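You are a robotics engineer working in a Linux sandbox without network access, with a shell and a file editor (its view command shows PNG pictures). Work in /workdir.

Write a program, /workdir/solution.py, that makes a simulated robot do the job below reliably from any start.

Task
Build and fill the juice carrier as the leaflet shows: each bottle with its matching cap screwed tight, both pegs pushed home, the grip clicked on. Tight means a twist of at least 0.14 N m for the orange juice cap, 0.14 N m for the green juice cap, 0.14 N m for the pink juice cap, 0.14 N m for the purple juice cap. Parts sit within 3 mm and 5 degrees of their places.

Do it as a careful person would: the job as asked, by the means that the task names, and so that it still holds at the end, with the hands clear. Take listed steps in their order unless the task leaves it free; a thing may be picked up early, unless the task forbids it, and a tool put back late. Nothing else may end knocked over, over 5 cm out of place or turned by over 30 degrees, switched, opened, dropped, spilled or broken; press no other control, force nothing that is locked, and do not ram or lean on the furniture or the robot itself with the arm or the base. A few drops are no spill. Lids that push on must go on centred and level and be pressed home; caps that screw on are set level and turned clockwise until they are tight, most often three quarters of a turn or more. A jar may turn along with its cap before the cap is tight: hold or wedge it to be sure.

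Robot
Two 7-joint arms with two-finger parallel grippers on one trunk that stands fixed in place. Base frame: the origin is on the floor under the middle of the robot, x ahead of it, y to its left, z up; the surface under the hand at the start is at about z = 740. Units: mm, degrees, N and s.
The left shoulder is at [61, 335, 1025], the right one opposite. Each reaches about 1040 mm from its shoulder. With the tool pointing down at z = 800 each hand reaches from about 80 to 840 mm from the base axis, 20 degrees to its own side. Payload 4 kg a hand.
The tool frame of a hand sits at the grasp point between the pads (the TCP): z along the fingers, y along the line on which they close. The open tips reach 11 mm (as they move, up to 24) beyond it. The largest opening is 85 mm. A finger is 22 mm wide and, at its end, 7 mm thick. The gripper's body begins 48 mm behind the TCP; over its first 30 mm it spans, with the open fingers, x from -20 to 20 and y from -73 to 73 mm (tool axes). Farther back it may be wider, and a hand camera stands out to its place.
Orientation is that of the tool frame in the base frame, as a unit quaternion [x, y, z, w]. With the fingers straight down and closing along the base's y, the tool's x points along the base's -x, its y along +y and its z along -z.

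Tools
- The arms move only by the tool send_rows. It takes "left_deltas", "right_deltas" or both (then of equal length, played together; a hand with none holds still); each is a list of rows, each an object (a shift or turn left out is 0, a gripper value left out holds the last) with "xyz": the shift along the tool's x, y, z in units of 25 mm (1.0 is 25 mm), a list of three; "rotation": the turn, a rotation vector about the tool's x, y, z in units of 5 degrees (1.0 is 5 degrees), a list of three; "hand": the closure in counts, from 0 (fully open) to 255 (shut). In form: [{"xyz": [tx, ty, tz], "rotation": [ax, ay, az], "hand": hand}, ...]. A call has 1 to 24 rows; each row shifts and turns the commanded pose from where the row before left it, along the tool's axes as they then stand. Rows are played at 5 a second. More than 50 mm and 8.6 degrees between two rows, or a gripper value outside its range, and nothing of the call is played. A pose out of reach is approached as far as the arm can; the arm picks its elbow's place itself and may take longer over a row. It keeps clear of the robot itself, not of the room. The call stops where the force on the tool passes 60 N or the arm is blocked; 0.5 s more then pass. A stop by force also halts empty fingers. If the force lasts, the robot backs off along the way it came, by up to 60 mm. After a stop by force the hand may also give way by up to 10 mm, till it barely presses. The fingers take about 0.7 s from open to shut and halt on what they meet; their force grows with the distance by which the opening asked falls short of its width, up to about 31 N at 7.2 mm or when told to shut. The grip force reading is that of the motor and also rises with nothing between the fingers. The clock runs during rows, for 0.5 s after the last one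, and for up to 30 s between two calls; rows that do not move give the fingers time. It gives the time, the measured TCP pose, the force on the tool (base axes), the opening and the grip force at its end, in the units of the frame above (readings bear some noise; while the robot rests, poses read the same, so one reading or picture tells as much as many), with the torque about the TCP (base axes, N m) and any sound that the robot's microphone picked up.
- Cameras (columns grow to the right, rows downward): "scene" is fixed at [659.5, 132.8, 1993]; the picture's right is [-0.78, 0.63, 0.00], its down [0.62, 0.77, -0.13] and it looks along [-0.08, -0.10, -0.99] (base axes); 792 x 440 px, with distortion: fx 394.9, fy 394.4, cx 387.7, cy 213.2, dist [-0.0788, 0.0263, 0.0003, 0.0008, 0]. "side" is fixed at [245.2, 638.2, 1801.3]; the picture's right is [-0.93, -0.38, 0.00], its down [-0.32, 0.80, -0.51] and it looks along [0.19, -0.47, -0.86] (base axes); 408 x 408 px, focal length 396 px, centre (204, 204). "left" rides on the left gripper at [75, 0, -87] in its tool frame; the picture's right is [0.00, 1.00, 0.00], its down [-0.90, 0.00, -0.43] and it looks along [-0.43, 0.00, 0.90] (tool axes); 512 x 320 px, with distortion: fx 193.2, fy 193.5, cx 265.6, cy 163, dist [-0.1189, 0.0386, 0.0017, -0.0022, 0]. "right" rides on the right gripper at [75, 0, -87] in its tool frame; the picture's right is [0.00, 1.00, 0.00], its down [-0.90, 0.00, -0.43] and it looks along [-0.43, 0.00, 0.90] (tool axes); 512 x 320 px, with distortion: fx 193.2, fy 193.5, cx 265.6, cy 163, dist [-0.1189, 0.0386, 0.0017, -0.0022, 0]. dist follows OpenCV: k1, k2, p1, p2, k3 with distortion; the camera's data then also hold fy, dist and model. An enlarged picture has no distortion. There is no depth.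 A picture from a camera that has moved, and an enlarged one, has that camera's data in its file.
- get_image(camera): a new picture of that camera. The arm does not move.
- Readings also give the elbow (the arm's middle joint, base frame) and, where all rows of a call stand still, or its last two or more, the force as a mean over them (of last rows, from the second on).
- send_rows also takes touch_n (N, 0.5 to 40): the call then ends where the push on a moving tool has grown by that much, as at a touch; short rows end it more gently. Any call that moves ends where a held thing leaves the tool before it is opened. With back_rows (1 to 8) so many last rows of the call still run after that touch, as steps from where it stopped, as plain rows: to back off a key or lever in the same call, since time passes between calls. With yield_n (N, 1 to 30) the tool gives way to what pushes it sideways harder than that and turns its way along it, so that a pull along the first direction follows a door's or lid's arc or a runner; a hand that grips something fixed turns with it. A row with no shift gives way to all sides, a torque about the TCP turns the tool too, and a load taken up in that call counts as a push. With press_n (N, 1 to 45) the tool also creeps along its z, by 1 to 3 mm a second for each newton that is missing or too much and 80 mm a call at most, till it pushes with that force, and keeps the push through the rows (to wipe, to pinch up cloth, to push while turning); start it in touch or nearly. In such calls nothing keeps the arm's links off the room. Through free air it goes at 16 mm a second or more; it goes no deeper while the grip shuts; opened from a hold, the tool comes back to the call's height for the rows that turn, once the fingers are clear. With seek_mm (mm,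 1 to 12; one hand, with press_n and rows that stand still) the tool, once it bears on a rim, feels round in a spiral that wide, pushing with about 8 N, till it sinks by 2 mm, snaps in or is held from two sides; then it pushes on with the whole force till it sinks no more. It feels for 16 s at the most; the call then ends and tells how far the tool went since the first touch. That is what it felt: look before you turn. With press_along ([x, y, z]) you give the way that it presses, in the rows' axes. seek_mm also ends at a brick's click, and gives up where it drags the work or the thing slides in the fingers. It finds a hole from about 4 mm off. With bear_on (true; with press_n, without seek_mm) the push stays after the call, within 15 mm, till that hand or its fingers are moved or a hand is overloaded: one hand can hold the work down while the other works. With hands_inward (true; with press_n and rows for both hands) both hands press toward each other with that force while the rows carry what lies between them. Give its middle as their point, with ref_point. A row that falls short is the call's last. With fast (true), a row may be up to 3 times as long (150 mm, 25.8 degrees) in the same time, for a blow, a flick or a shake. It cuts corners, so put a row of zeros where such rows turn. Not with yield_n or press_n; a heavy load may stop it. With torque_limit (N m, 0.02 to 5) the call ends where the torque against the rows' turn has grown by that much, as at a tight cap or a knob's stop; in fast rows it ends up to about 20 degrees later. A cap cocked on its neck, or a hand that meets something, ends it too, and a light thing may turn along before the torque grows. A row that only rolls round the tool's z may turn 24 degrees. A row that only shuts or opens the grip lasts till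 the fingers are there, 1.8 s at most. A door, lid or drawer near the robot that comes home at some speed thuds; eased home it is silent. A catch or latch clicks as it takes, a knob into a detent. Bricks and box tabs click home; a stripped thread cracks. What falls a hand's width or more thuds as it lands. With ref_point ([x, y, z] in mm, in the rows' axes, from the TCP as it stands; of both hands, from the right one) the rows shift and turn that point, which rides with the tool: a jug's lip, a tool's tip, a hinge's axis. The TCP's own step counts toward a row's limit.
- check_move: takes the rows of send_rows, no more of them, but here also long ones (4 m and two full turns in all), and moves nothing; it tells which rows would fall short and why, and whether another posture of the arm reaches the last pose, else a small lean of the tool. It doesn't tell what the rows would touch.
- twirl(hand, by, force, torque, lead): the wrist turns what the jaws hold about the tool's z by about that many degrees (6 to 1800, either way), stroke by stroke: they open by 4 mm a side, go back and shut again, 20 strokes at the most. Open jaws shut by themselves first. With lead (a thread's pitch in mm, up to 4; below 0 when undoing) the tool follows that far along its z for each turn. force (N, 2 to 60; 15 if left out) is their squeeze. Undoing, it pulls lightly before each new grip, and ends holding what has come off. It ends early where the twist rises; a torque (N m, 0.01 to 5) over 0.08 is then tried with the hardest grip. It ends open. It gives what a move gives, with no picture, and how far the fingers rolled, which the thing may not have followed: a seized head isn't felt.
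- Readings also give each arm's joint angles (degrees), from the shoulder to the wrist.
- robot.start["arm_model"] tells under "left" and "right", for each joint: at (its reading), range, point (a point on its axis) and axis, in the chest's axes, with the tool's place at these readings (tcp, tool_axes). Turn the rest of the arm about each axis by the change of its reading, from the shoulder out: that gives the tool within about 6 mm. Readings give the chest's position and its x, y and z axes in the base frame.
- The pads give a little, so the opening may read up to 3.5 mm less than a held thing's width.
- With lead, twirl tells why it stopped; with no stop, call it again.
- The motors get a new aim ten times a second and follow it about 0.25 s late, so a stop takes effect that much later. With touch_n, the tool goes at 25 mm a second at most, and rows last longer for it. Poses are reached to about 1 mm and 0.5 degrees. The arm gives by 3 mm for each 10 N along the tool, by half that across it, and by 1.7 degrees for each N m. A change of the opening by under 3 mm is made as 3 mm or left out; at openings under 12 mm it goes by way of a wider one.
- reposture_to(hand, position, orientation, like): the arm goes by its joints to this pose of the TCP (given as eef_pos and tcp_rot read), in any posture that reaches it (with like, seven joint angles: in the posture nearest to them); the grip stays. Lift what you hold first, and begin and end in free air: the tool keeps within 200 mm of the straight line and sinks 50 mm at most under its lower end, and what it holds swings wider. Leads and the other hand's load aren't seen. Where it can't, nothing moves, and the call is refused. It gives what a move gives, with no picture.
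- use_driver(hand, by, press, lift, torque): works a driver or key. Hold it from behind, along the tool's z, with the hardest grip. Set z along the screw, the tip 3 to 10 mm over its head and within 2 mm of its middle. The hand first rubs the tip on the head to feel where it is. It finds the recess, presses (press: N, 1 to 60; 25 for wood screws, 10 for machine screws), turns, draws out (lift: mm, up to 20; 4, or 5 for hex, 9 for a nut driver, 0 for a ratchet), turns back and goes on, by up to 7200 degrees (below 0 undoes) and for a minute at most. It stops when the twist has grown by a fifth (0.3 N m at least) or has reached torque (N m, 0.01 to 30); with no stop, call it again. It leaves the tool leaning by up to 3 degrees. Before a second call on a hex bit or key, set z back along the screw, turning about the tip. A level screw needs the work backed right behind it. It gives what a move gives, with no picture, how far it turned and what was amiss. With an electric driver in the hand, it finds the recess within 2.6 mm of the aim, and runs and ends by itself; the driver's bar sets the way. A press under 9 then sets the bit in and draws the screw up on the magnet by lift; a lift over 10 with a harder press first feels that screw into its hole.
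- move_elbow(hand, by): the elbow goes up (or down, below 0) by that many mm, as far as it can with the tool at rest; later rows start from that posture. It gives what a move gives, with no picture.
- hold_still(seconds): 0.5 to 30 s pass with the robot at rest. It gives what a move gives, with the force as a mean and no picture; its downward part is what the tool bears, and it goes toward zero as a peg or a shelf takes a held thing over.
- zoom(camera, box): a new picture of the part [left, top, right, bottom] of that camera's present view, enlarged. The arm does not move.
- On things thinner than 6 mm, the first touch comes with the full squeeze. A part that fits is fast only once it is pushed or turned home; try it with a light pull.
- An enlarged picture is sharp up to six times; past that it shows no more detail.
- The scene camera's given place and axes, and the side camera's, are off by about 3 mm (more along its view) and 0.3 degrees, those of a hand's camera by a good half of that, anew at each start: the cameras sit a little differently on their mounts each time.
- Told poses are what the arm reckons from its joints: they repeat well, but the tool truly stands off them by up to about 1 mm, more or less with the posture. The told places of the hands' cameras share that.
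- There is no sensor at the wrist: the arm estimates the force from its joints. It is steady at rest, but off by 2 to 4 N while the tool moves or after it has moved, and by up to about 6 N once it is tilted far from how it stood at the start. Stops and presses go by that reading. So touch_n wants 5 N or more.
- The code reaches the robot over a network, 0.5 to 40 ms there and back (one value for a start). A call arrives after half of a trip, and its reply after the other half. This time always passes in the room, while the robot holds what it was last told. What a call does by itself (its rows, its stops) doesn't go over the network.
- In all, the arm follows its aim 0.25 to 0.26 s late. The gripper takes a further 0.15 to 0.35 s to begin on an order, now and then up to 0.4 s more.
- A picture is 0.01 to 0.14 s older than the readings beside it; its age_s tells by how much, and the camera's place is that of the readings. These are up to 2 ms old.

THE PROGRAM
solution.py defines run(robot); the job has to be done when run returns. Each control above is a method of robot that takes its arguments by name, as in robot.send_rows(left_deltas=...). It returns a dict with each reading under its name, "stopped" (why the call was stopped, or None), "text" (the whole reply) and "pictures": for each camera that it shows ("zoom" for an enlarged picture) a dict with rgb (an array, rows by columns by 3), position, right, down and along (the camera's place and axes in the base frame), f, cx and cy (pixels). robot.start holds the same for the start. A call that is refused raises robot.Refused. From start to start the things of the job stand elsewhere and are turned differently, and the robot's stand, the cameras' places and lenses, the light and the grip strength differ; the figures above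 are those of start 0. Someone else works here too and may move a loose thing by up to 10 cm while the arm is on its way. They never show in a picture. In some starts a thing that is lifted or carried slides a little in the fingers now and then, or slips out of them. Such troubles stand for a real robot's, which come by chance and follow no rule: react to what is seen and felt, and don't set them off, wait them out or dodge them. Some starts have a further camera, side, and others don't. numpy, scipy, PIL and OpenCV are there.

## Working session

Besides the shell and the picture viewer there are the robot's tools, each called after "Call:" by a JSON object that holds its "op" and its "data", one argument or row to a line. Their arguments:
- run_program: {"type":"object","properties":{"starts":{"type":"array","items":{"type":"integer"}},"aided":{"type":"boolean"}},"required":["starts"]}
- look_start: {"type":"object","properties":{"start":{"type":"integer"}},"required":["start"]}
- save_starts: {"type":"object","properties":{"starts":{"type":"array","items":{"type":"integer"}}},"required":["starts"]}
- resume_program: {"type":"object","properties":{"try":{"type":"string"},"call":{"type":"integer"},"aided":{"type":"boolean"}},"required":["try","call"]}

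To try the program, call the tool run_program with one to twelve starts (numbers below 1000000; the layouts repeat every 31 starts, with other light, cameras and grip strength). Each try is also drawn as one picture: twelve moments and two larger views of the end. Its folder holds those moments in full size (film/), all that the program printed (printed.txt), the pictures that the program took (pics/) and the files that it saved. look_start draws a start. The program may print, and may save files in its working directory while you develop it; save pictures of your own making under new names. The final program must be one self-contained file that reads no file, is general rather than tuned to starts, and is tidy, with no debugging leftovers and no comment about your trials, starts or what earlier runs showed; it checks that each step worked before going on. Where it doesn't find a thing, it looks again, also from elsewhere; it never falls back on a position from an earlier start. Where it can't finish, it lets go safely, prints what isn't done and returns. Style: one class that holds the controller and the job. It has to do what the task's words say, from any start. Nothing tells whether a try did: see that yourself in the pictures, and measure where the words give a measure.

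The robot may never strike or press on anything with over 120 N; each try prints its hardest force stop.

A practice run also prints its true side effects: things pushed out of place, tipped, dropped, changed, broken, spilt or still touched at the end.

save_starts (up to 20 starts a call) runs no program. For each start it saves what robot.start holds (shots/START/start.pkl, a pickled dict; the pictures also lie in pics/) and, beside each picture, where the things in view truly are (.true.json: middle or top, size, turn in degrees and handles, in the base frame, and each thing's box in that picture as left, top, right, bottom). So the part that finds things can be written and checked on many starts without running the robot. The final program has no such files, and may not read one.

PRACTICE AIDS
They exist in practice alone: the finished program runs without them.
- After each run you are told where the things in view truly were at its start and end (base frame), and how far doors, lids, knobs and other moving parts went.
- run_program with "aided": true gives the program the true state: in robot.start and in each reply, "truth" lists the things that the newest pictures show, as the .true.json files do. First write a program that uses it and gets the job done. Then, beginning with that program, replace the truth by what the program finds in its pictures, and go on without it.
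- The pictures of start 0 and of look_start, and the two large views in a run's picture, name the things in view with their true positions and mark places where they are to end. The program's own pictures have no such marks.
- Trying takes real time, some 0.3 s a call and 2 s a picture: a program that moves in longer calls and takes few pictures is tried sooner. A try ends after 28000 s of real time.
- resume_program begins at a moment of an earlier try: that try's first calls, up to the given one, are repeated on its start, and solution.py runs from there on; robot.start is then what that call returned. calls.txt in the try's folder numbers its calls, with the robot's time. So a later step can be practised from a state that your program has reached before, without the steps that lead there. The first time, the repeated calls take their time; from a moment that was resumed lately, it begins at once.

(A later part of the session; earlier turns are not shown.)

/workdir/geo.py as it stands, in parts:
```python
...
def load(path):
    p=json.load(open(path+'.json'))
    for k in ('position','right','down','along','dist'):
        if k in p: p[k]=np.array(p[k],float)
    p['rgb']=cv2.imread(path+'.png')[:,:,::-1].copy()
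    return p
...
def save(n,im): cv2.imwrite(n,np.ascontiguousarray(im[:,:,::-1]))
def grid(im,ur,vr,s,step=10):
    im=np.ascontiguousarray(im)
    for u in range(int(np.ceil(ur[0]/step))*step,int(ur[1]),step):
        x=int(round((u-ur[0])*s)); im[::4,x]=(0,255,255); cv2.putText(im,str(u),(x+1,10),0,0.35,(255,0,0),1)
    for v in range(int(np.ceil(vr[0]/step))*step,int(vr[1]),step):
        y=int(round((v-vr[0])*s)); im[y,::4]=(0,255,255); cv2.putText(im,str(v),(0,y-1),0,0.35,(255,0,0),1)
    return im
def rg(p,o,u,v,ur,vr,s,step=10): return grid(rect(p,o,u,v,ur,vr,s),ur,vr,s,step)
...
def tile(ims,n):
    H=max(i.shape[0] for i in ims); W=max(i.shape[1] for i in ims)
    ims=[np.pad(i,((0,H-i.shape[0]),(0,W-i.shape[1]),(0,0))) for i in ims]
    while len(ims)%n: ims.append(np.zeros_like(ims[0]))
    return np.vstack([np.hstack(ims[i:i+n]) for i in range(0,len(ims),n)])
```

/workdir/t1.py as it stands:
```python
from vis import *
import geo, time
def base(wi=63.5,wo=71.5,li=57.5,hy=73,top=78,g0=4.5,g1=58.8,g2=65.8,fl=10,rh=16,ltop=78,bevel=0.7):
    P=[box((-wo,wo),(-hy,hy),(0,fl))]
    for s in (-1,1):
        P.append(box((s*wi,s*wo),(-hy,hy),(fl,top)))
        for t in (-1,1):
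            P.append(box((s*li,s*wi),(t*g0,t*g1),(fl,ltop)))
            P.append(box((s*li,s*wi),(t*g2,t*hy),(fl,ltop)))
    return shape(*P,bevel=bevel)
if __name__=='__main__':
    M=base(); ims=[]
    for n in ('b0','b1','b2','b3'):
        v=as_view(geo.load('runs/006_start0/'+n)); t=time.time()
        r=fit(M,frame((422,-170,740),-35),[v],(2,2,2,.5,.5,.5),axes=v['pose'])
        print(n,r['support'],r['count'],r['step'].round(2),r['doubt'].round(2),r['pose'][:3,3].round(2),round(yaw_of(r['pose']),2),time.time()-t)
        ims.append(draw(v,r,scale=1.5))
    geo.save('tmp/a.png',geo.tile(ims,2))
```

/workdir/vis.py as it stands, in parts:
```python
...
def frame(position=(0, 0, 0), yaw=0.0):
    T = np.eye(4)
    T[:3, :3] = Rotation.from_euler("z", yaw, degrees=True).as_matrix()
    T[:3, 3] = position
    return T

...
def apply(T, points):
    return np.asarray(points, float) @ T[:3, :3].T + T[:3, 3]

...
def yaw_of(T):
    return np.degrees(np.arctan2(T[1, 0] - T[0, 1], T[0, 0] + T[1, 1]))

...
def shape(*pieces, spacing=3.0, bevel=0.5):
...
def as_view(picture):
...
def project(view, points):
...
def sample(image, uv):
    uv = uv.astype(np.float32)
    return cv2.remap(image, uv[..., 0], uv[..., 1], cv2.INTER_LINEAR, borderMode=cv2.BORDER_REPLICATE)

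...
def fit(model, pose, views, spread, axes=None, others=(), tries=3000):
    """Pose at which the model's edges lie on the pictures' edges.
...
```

View /workdir/tmp/a.png

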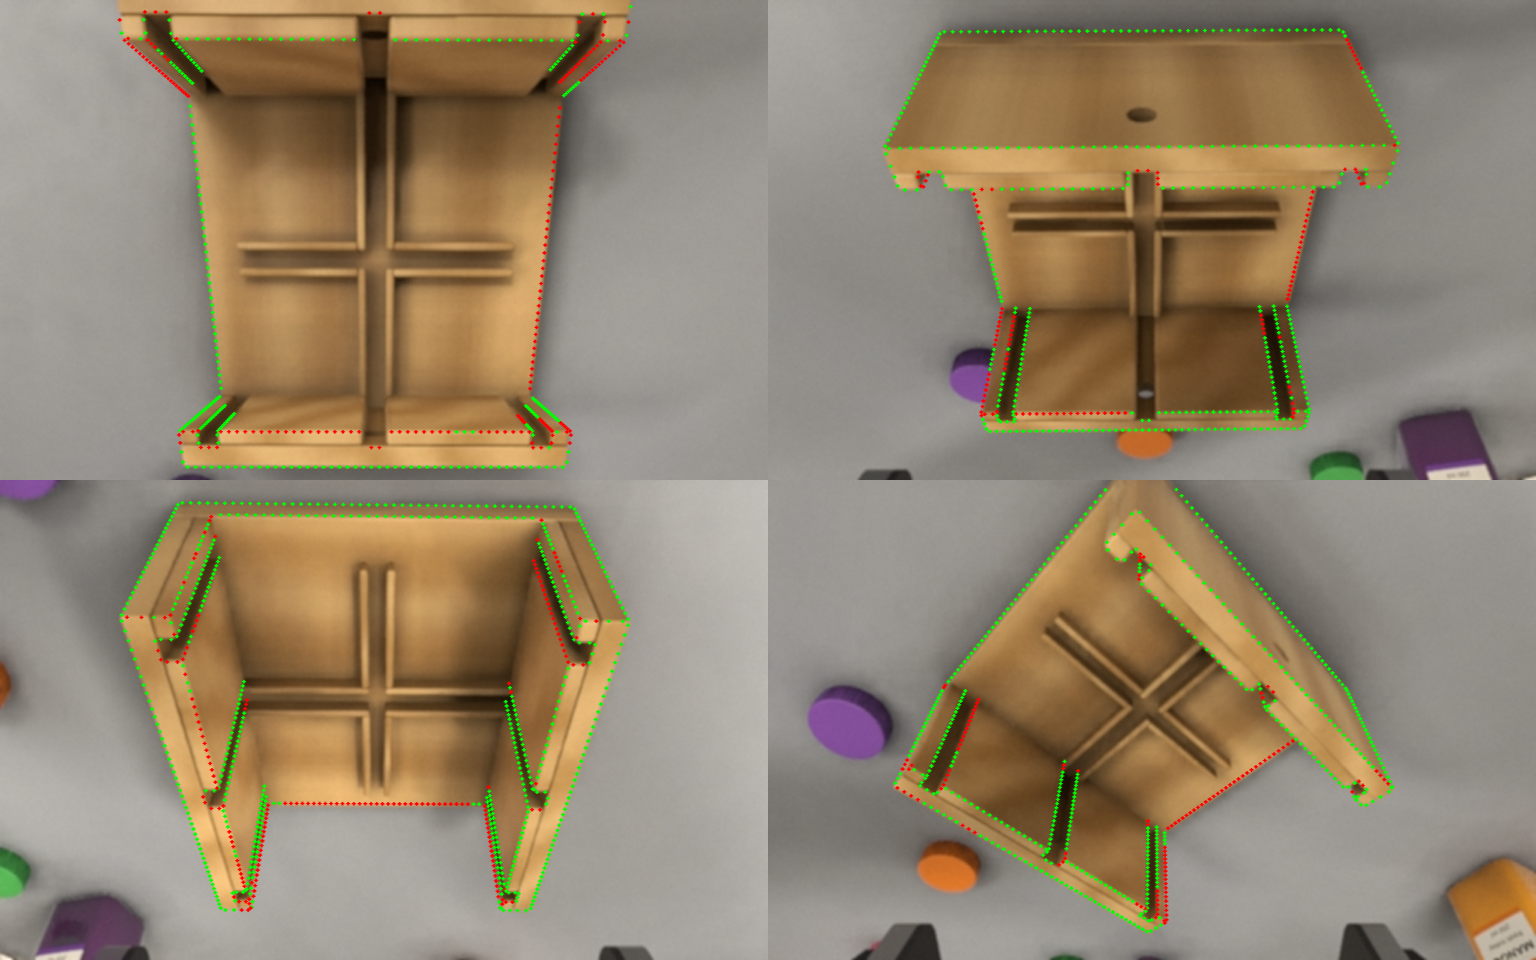

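```bash
cd /workdir; cat > t2.py <<'EOF'
from t1 import *
V=[as_view(geo.load('runs/006_start0/'+n)) for n in ('b0','b1','b2','b3')]+[as_view(geo.load('runs/003_start0/pics/002_zoom')),as_view(geo.load('runs/003_start0/pics/007_zoom')),as_view(geo.load('runs/007_start0/z0'))]
P=[fit(base(),frame((422,-170,740),-35),[v],(3,3,3,.5,.5,.5),axes=v['pose'])['pose'] for v in V]
def cost(kw,upd=False):
    M=base(**kw); c=[]
    for i,v in enumerate(V):
        r=fit(M,P[i],[v],(1,1,1,.2,.2,.2),axes=v['pose'],tries=0)
        if upd: P[i]=r['pose']
        _,Q,uv,n,w=r['matches'][0]
        d=((project(v,apply(r['pose'],Q))-uv)*n).sum(1)
        c.append(np.mean(d**2/(d**2+0.5)))
    return np.mean(c)
kw=dict(wi=63.5,wo=71.5,li=57.5,hy=73,top=78,g0=4.5,g1=58.8,g2=65.8,fl=10,ltop=78,bevel=0.7)
best=cost(kw,True)
for it in range(3):
    for k in kw:
        if k in('top',): continue
        for d in ((-1,1,-.5,.5,-.25,.25) if it==0 else (-.25,.25,-.12,.12)):
            if k=='bevel' and kw[k]+d<0: continue
            c=cost({**kw,k:kw[k]+d})
            if c<best: best=c; kw[k]+=d
    best=cost(kw,True); print(round(best,3),{k:round(v,2) for k,v in kw.items()})
for p in P: print(p[:3,3].round(1),round(yaw_of(p),2))
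x,y,z=np.eye(3)
ims=[]
for i,o,u,w,ur,vr in ((1,(-71.5,0,0),y,-z,(-15,15),(-80,-50)),(2,(0,-59,0),x,-z,(-15,15),(-30,0)),(0,(0,0,16),x,y,(-15,15),(-15,15)),(0,(0,0,78),x,y,(50,80),(-75,-45)),(1,(57.5,0,0),y,-z,(45,75),(-90,-60)),(3,(57.5,0,0),y,-z,(-15,15),(-30,0))):
    T=P[i]; v=dict(V[i]); v['cx']-=.5; v['cy']-=.5
    ims.append(geo.rg(v,apply(T,o),T[:3,:3]@u,T[:3,:3]@w,ur,vr,15,5))
geo.save('tmp/a.png',geo.tile(ims,3))
EOF
python3 t2.py
```

```text
Traceback (most recent call last):
  File "/workdir/t2.py", line 14, in <module>
    best=cost(kw,True)
  File "/workdir/t2.py", line 7, in cost
    r=fit(M,P[i],[v],(1,1,1,.2,.2,.2),axes=v['pose'],tries=0)
  File "/workdir/vis.py", line 178, in fit
    step = best_step(J, strength, state, scatter, tries, rng)
  File "/workdir/vis.py", line 207, in best_step
    steps = np.vstack([elite, np.repeat(elite, 25, 0) + shrink * scatter * rng.standard_normal((750, 6))])
                              ~~~~~~~~~~~~~~~~~~~~~~~~^~~~~~~~~~~~~~~~~~~~~~~~~~~~~~~~~~~~~~~~~~~~~~~~~~
ValueError: operands could not be broadcast together with shapes (25,6) (750,6) 
```

View /workdir/tmp/a.png

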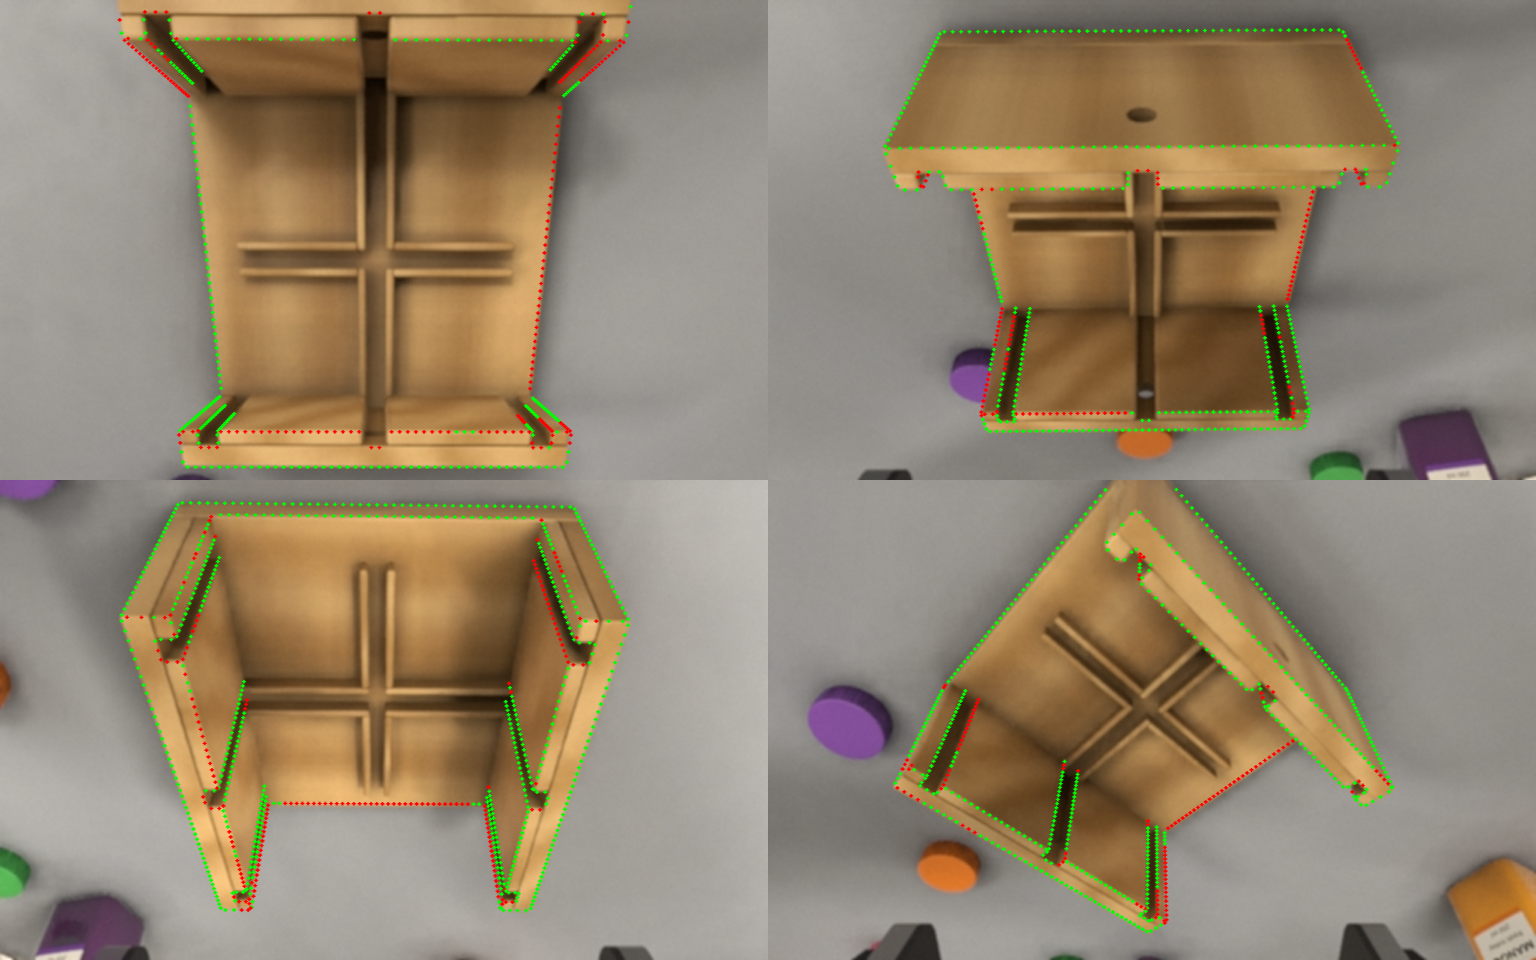

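```bash
cd /workdir; sed -i 's/tries=0/tries=40/' t2.py; python3 t2.py
```

```text
0.278 {'wi': 63.0, 'wo': 71.5, 'li': 57.5, 'hy': 73, 'top': 78, 'g0': 4.25, 'g1': 58.8, 'g2': 65.55, 'fl': 11.75, 'ltop': 77.75, 'bevel': 0.45}
0.262 {'wi': 62.88, 'wo': 71.5, 'li': 57.62, 'hy': 72.88, 'top': 78, 'g0': 4.12, 'g1': 58.93, 'g2': 65.55, 'fl': 12.0, 'ltop': 77.63, 'bevel': 0.45}
0.26 {'wi': 63.01, 'wo': 71.5, 'li': 57.62, 'hy': 72.88, 'top': 78, 'g0': 4.0, 'g1': 58.93, 'g2': 65.55, 'fl': 12.0, 'ltop': 77.63, 'bevel': 0.45}
[ 422.4 -173.6  743.3] -35.12
[ 421.2 -172.5  743. ] -35.14
[ 424.  -171.9  742.7] -35.12
[ 423.3 -172.5  742.6] -35.12
[ 426.5 -169.6  738.7] -35.12
[ 425.7 -172.2  737.9] -35.25
[ 424.8 -170.6  742.6] -35.15
```

View /workdir/tmp/a.png

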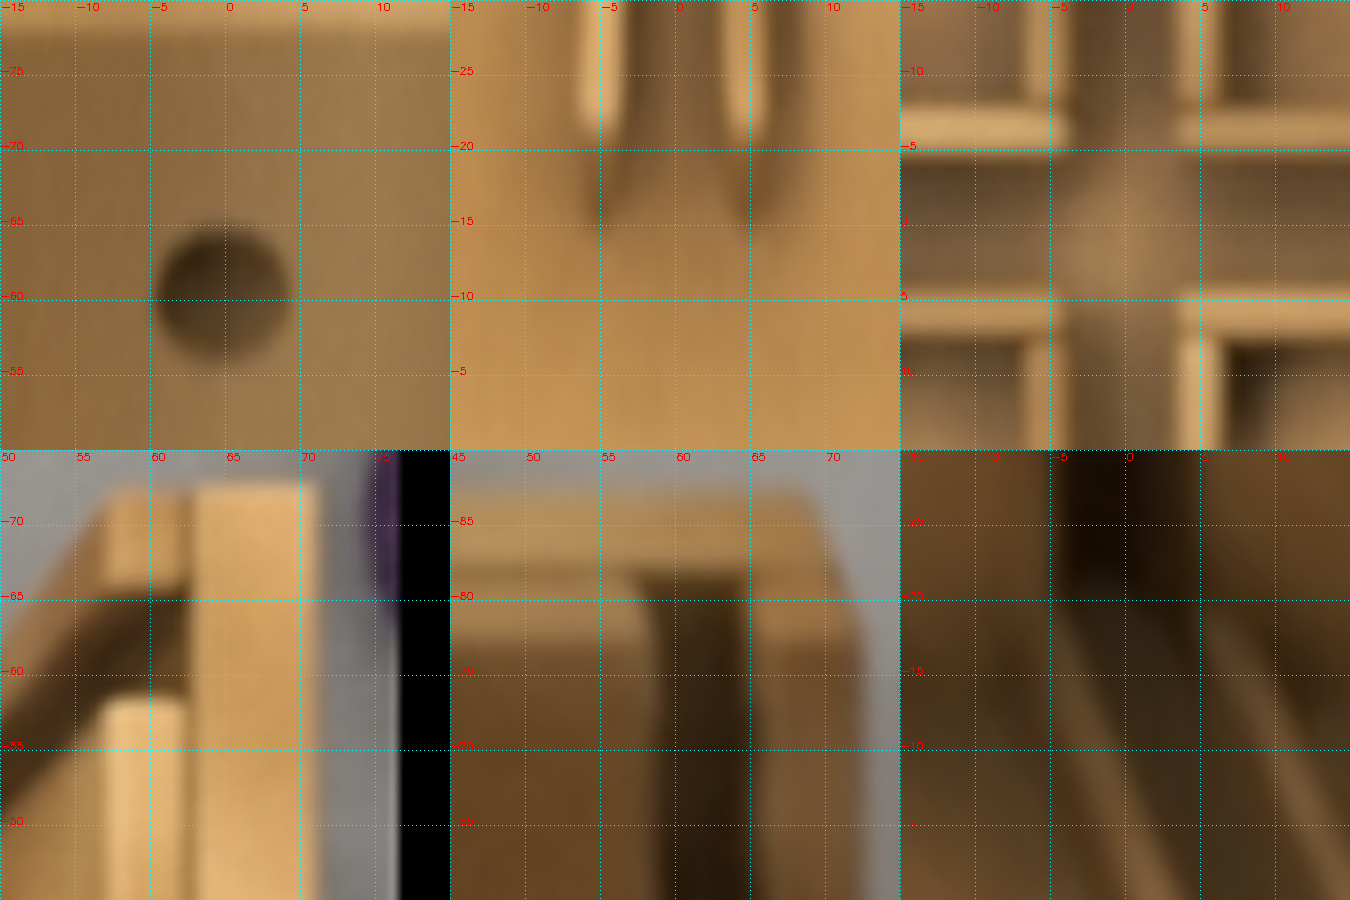

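Call:
{"op": "save_starts", "data": {
  "starts": [12,13,14,15,16,17,18,31,32,33,34,35,36,37,38,39,40,41,42,43]
}}

```text
shots/12: start.pkl, pics/000_scene.true.json, pics/000_right.true.json, pics/000_left.true.json, pics/000_side.true.json
shots/13: start.pkl, pics/000_scene.true.json, pics/000_right.true.json, pics/000_left.true.json, pics/000_side.true.json
shots/14: start.pkl, pics/000_scene.true.json, pics/000_right.true.json, pics/000_left.true.json, pics/000_side.true.json
shots/15: start.pkl, pics/000_scene.true.json, pics/000_right.true.json, pics/000_left.true.json, pics/000_side.true.json
shots/16: start.pkl, pics/000_scene.true.json, pics/000_right.true.json, pics/000_left.true.json, pics/000_side.true.json
shots/17: start.pkl, pics/000_scene.true.json, pics/000_right.true.json, pics/000_left.true.json, pics/000_side.true.json
shots/18: start.pkl, pics/000_scene.true.json, pics/000_right.true.json, pics/000_left.true.json, pics/000_side.true.json
shots/31: start.pkl, pics/000_scene.true.json, pics/000_right.true.json, pics/000_left.true.json, pics/000_side.true.json
shots/32: start.pkl, pics/000_scene.true.json, pics/000_right.true.json, pics/000_left.true.json, pics/000_side.true.json
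shots/33: start.pkl, pics/000_scene.true.json, pics/000_right.true.json, pics/000_left.true.json, pics/000_side.true.json
shots/34: start.pkl, pics/000_scene.true.json, pics/000_right.true.json, pics/000_left.true.json, pics/000_side.true.json
shots/35: start.pkl, pics/000_scene.true.json, pics/000_right.true.json, pics/000_left.true.json, pics/000_side.true.json
shots/36: start.pkl, pics/000_scene.true.json, pics/000_right.true.json, pics/000_left.true.json, pics/000_side.true.json
shots/37: start.pkl, pics/000_scene.true.json, pics/000_right.true.json, pics/000_left.true.json, pics/000_side.true.json
shots/38: start.pkl, pics/000_scene.true.json, pics/000_right.true.json, pics/000_left.true.json, pics/000_side.true.json
shots/39: start.pkl, pics/000_scene.true.json, pics/000_right.true.json, pics/000_left.true.json, pics/000_side.true.json
shots/40: start.pkl, pics/000_scene.true.json, pics/000_right.true.json, pics/000_left.true.json, pics/000_side.true.json
shots/41: start.pkl, pics/000_scene.true.json, pics/000_right.true.json, pics/000_left.true.json, pics/000_side.true.json
shots/42: start.pkl, pics/000_scene.true.json, pics/000_right.true.json, pics/000_left.true.json, pics/000_side.true.json
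shots/43: start.pkl, pics/000_scene.true.json, pics/000_right.true.json, pics/000_left.true.json, pics/000_side.true.json
```

```bash
cd /workdir; python3 - <<'EOF'
from geo import *
import os,glob
S=sorted(int(x) for x in os.listdir('shots'))
ims=[]
for i in S:
    p=load(f'shots/{i}/pics/000_scene'); l=load(f'shots/{i}/pics/000_left')
    st=pickle.load(open(f'shots/{i}/start.pkl','rb'))
    print(i,p['position'].round(),round(p['f']),'side' in st['pictures'],round(l['f']),l['rgb'].shape[:2],np.round(st['left_eef_pos']),np.round(st['right_eef_pos']))
    if i>=12:
        im=rg(p,[0,0,740],[0,-1,0],[-1,0,0],(-800,800),(-1150,-100),0.25,200); cv2.putText(im,str(i),(30,40),0,1,(255,255,0),2); ims.append(im)
save('tmp/a.png',tile(ims,4))
for i in range(12,19):
    d=json.load(open(f'shots/{i}/pics/000_scene.true.json'))
    print(i,[(t['name'][:6],[int(x) for x in t['centre'][:2]],int(t['yaw'])) for t in d['things'] if t['name'][:4] in('hand','carr','lock')])
EOF
```

```text
0 [ 660.  133. 1993.] 395 True 193 (320, 512) [ 447.  108. 1033.] [ 408. -211. 1093.]
1 [ 762.  -86. 1829.] 394 True 193 (320, 512) [ 517.  306. 1031.] [ 524. -144. 1002.]
2 [ 792.   -9. 1916.] 516 True 193 (320, 512) [ 418.  191. 1093.] [ 491. -234. 1054.]
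3 [ 583.  134. 1879.] 389 True 193 (320, 512) [ 500.  334. 1015.] [ 449.  -97. 1046.]
4 [ 622. -175. 1890.] 344 True 193 (320, 512) [ 484.  247. 1054.] [ 496. -223. 1008.]
5 [ 645.  102. 1922.] 446 True 193 (320, 512) [ 510.  187. 1026.] [ 476. -263. 1049.]
6 [ 342. -154. 1882.] 428 True 193 (320, 512) [ 484.  246. 1061.] [ 481. -254. 1078.]
7 [  49.   19. 2150.] 561 True 193 (320, 512) [ 486.  242. 1030.] [ 524. -142. 1031.]
8 [ 369. -246. 1864.] 432 True 193 (320, 512) [ 443.  122. 1067.] [ 406. -216. 1100.]
9 [ 870. -144. 1827.] 374 True 193 (320, 512) [ 404.  219. 1103.] [ 373.  -51. 1050.]
10 [ 778.  181. 1890.] 370 True 193 (320, 512) [ 445.  116. 1097.] [ 455. -298. 1084.]
11 [ 392.  220. 1805.] 431 True 193 (320, 512) [ 425.  175. 1075.] [ 433. -156. 1068.]
12 [ 216.  -24. 1860.] 548 True 193 (320, 512) [510. 187. 997.] [ 478. -258. 1009.]
13 [ 485.  205. 1942.] 409 True 193 (320, 512) [ 488.  240. 1060.] [ 438. -142. 1073.]
14 [ 699. -101. 1804.] 383 True 193 (320, 512) [ 497.  219. 1004.] [ 514. -176. 1018.]
15 [ 515.  -35. 1892.] 491 True 193 (320, 512) [ 408.  210. 1094.] [ 430. -162. 1062.]
16 [ 736.   15. 1940.] 561 True 193 (320, 512) [ 492.  313. 1072.] [ 447. -112. 1035.]
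17 [ 560. -309. 1851.] 368 True 193 (320, 512) [ 474.  266. 1083.] [ 436. -145. 1054.]
18 [ 788.  158. 2256.] 561 True 193 (320, 512) [ 422.  183. 1088.] [ 510. -188. 1001.]
31 [ 272.  224. 1974.] 459 True 193 (320, 512) [ 440.  133. 1070.] [ 504. -204. 1033.]
32 [ 456.  -72. 1826.] 552 True 193 (320, 512) [ 482.  252. 1073.] [ 506. -197. 1042.]
33 [ 366. -111. 1895.] 479 True 193 (320, 512) [ 431.  158. 1085.] [ 417. -194. 1098.]
34 [ 883.  172. 1830.] 432 True 193 (320, 512) [ 493.  298. 1053.] [ 510. -188. 1015.]
35 [ 727.   46. 1900.] 518 True 193 (320, 512) [ 488.  239. 1008.] [ 524. -142. 1006.]
36 [ 841.  196. 1872.] 439 True 193 (320, 512) [ 443.  124. 1086.] [ 480. -255. 1047.]
37 [ 419.  353. 1853.] 396 True 193 (320, 512) [ 486.  242. 1026.] [ 482. -253. 1065.]
38 [ 712.  -98. 1886.] 462 True 193 (320, 512) [ 527.  339. 1032.] [ 449. -101. 1067.]
39 [ 189.  -93. 1821.] 561 True 193 (320, 512) [ 489.  237. 1062.] [ 479. -257. 1072.]
40 [ 359.   59. 1878.] 561 True 193 (320, 512) [ 456.  295. 1053.] [ 440. -131. 1086.]
41 [ 421. -156. 1920.] 498 True 193 (320, 512) [ 424.  178. 1080.] [ 496. -221. 1025.]
42 [ 343.  114. 1817.] 402 True 193 (320, 512) [ 462.  285. 1056.] [ 448. -108. 1086.]
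43 [ 201.   44. 1846.] 540 True 193 (320, 512) [ 494.  228. 1055.] [ 495. -225. 1022.]
12 [('carrie', [534, 6], 103), ('handle', [759, 187], -90), ('lockin', [771, 295], -125), ('lockin', [472, 145], 134)]
13 [('carrie', [602, -43], 94), ('handle', [717, 174], -98), ('lockin', [513, 426], -175), ('lockin', [797, 355], 61)]
14 [('carrie', [497, 28], -27), ('handle', [715, 318], -71), ('lockin', [818, 261], -80), ('lockin', [438, 209], 86)]
15 [('carrie', [573, 87], -93), ('handle', [752, 287], -77), ('lockin', [660, 440], -36), ('lockin', [536, 377], -179)]
16 [('carrie', [648, 142], -26), ('handle', [738, 366], -77), ('lockin', [749, 503], -150), ('lockin', [631, 456], -44)]
17 [('carrie', [483, 37], 136), ('handle', [734, 287], -94), ('lockin', [724, 406], -81), ('lockin', [632, 418], -123)]
18 [('carrie', [550, 34], -14), ('handle', [676, 309], -95), ('lockin', [833, 428], -27), ('lockin', [705, 509], -97)]
```

View /workdir/tmp/a.png

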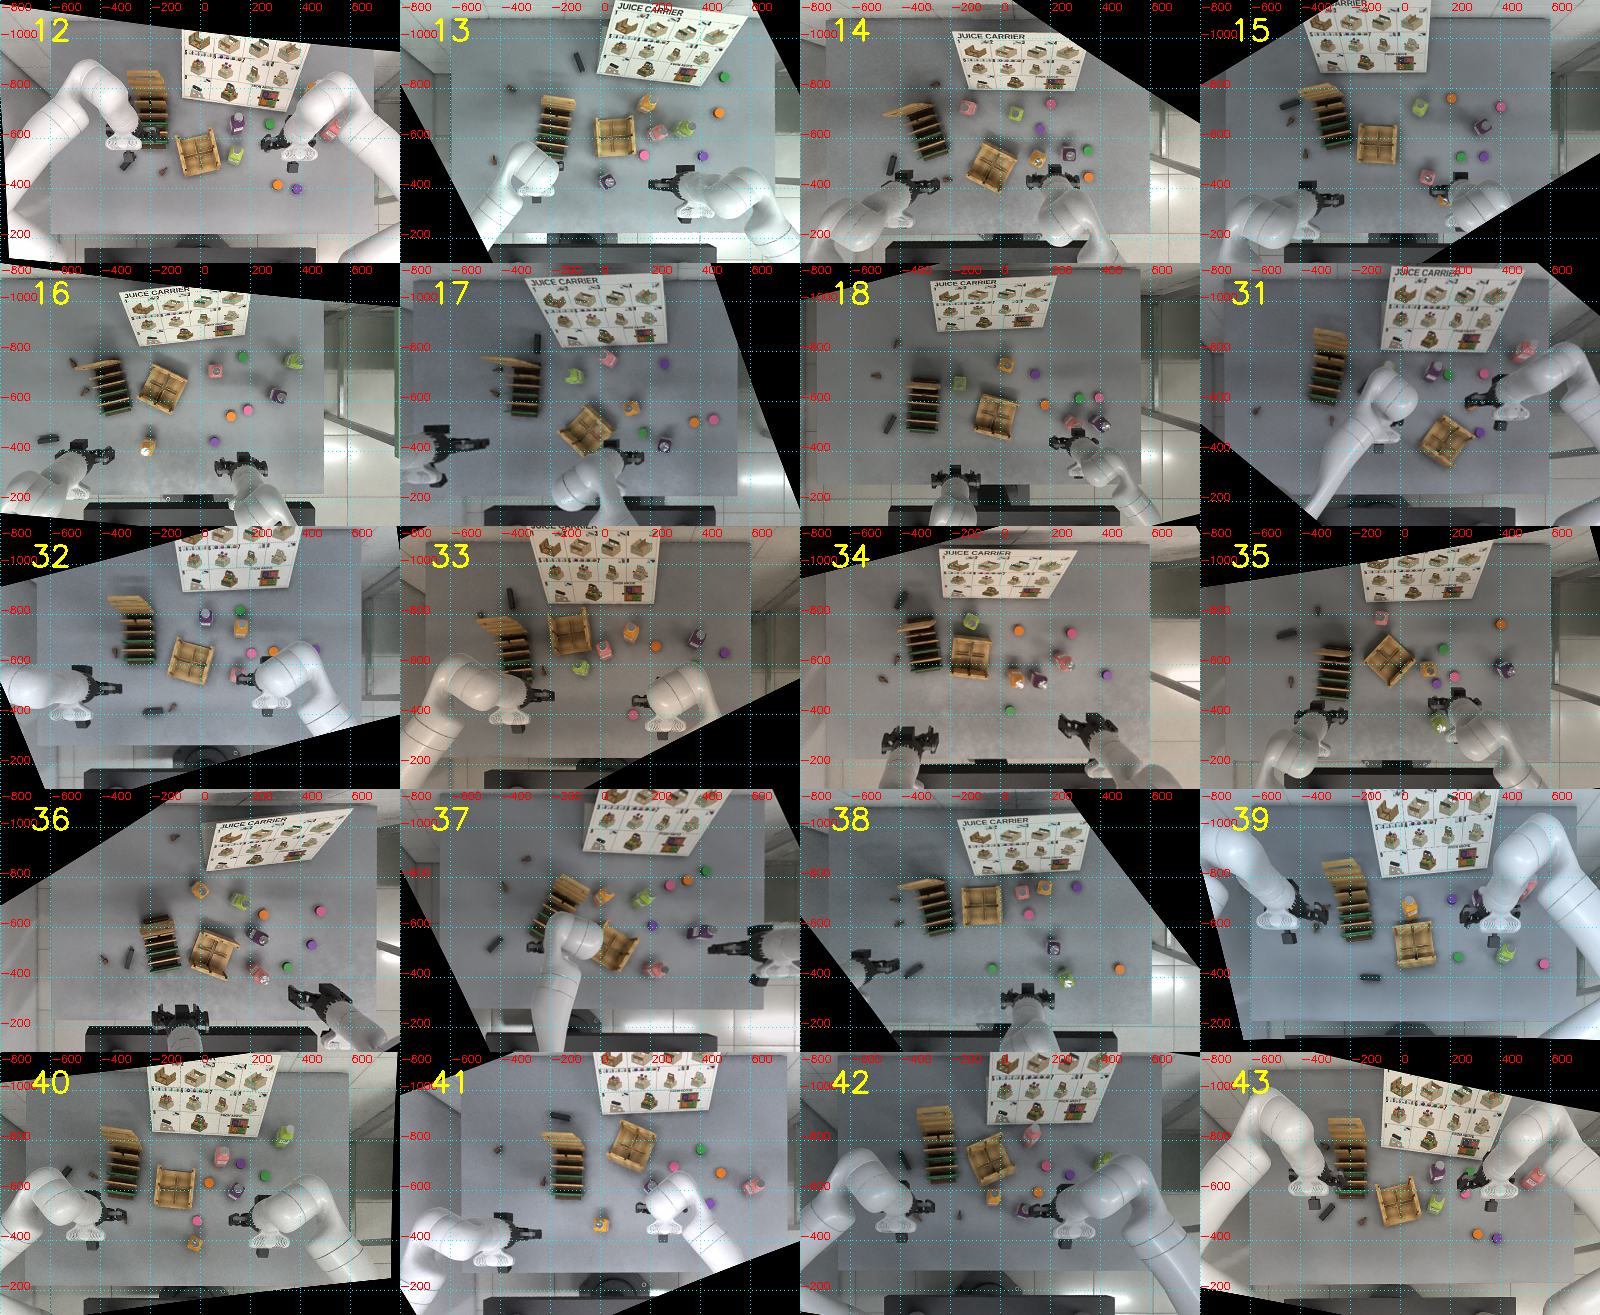

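```bash
cd /workdir; cat > t3.py <<'EOF'
from vis import *
import geo, os, json
import matplotlib; matplotlib.use('Agg'); import matplotlib.pyplot as plt
S=sorted(int(x) for x in os.listdir('shots'))
pts={}
for i in S:
  for cam in ('scene','left','right'):
    v=as_view(geo.load(f'shots/{i}/pics/000_{cam}'))
    T=json.load(open(f'shots/{i}/pics/000_{cam}.true.json'))['things']
    g=np.stack(np.meshgrid(np.arange(330,780,10),np.arange(-500,550,10),[740]),-1).reshape(-1,3)
    uv=project(v,g); H,W=v['rgb'].shape[:2]; uv=uv[(uv>0).all(1)&(uv<(W-1,(H-1) if cam=='scene' else 170)).all(1)]
    L=np.log(v['rgb'].astype(np.float32)+8)
    w=np.median(sample(L,uv[None])[0],0)
    for t in T:
        n=t['name']; P=frame((*t['centre'][:2],740),t['yaw'])
        loc={'cap':[(0,0,14),(5,0,14),(0,5,14)],'bottle':[(20,0,90),(0,20,90),(-20,0,90),(0,-20,90)],'base':[(32,32,12),(-32,32,12),(32,-32,12),(-32,-32,12)],'peg':[(10,0,16)],'board':[(0,0,120)]}.get(n.split()[-1])
        if loc is None: continue
        uv=project(v,apply(P,loc))
        if cam!='scene' and uv[:,1].max()>175: continue
        c=sample(L,uv[None])[0]-w
        pts.setdefault(n,[]).extend(c)
fig,ax=plt.subplots(1,2,figsize=(16,7.5))
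col={'carrier base':'tan','handle board':'gold','locking peg':'saddlebrown','mango juice bottle':'orange','lime juice bottle':'yellowgreen','guava juice bottle':'salmon','grape juice bottle':'purple','orange juice cap':'red','green juice cap':'green','pink juice cap':'deeppink'}
for n,c in pts.items():
    c=np.array(c); a=c[:,0]-(c[:,1]+c[:,2])/2; b=(c[:,1]-c[:,2])*.866
    ax[0].scatter(a,b,s=6,c=col[n]); s=np.hypot(a,b); k=s>.15
    ax[1].scatter(np.degrees(np.arctan2(b,a))[k],c.max(1)[k],s=6,c=col[n])
for a in ax: a.grid()
plt.tight_layout(); plt.savefig('tmp/a.png',dpi=85)
EOF
python3 t3.py
```

```text
Traceback (most recent call last):
  File "/workdir/t3.py", line 3, in <module>
    import matplotlib; matplotlib.use('Agg'); import matplotlib.pyplot as plt
    ^^^^^^^^^^^^^^^^^
ModuleNotFoundError: No module named 'matplotlib'
```

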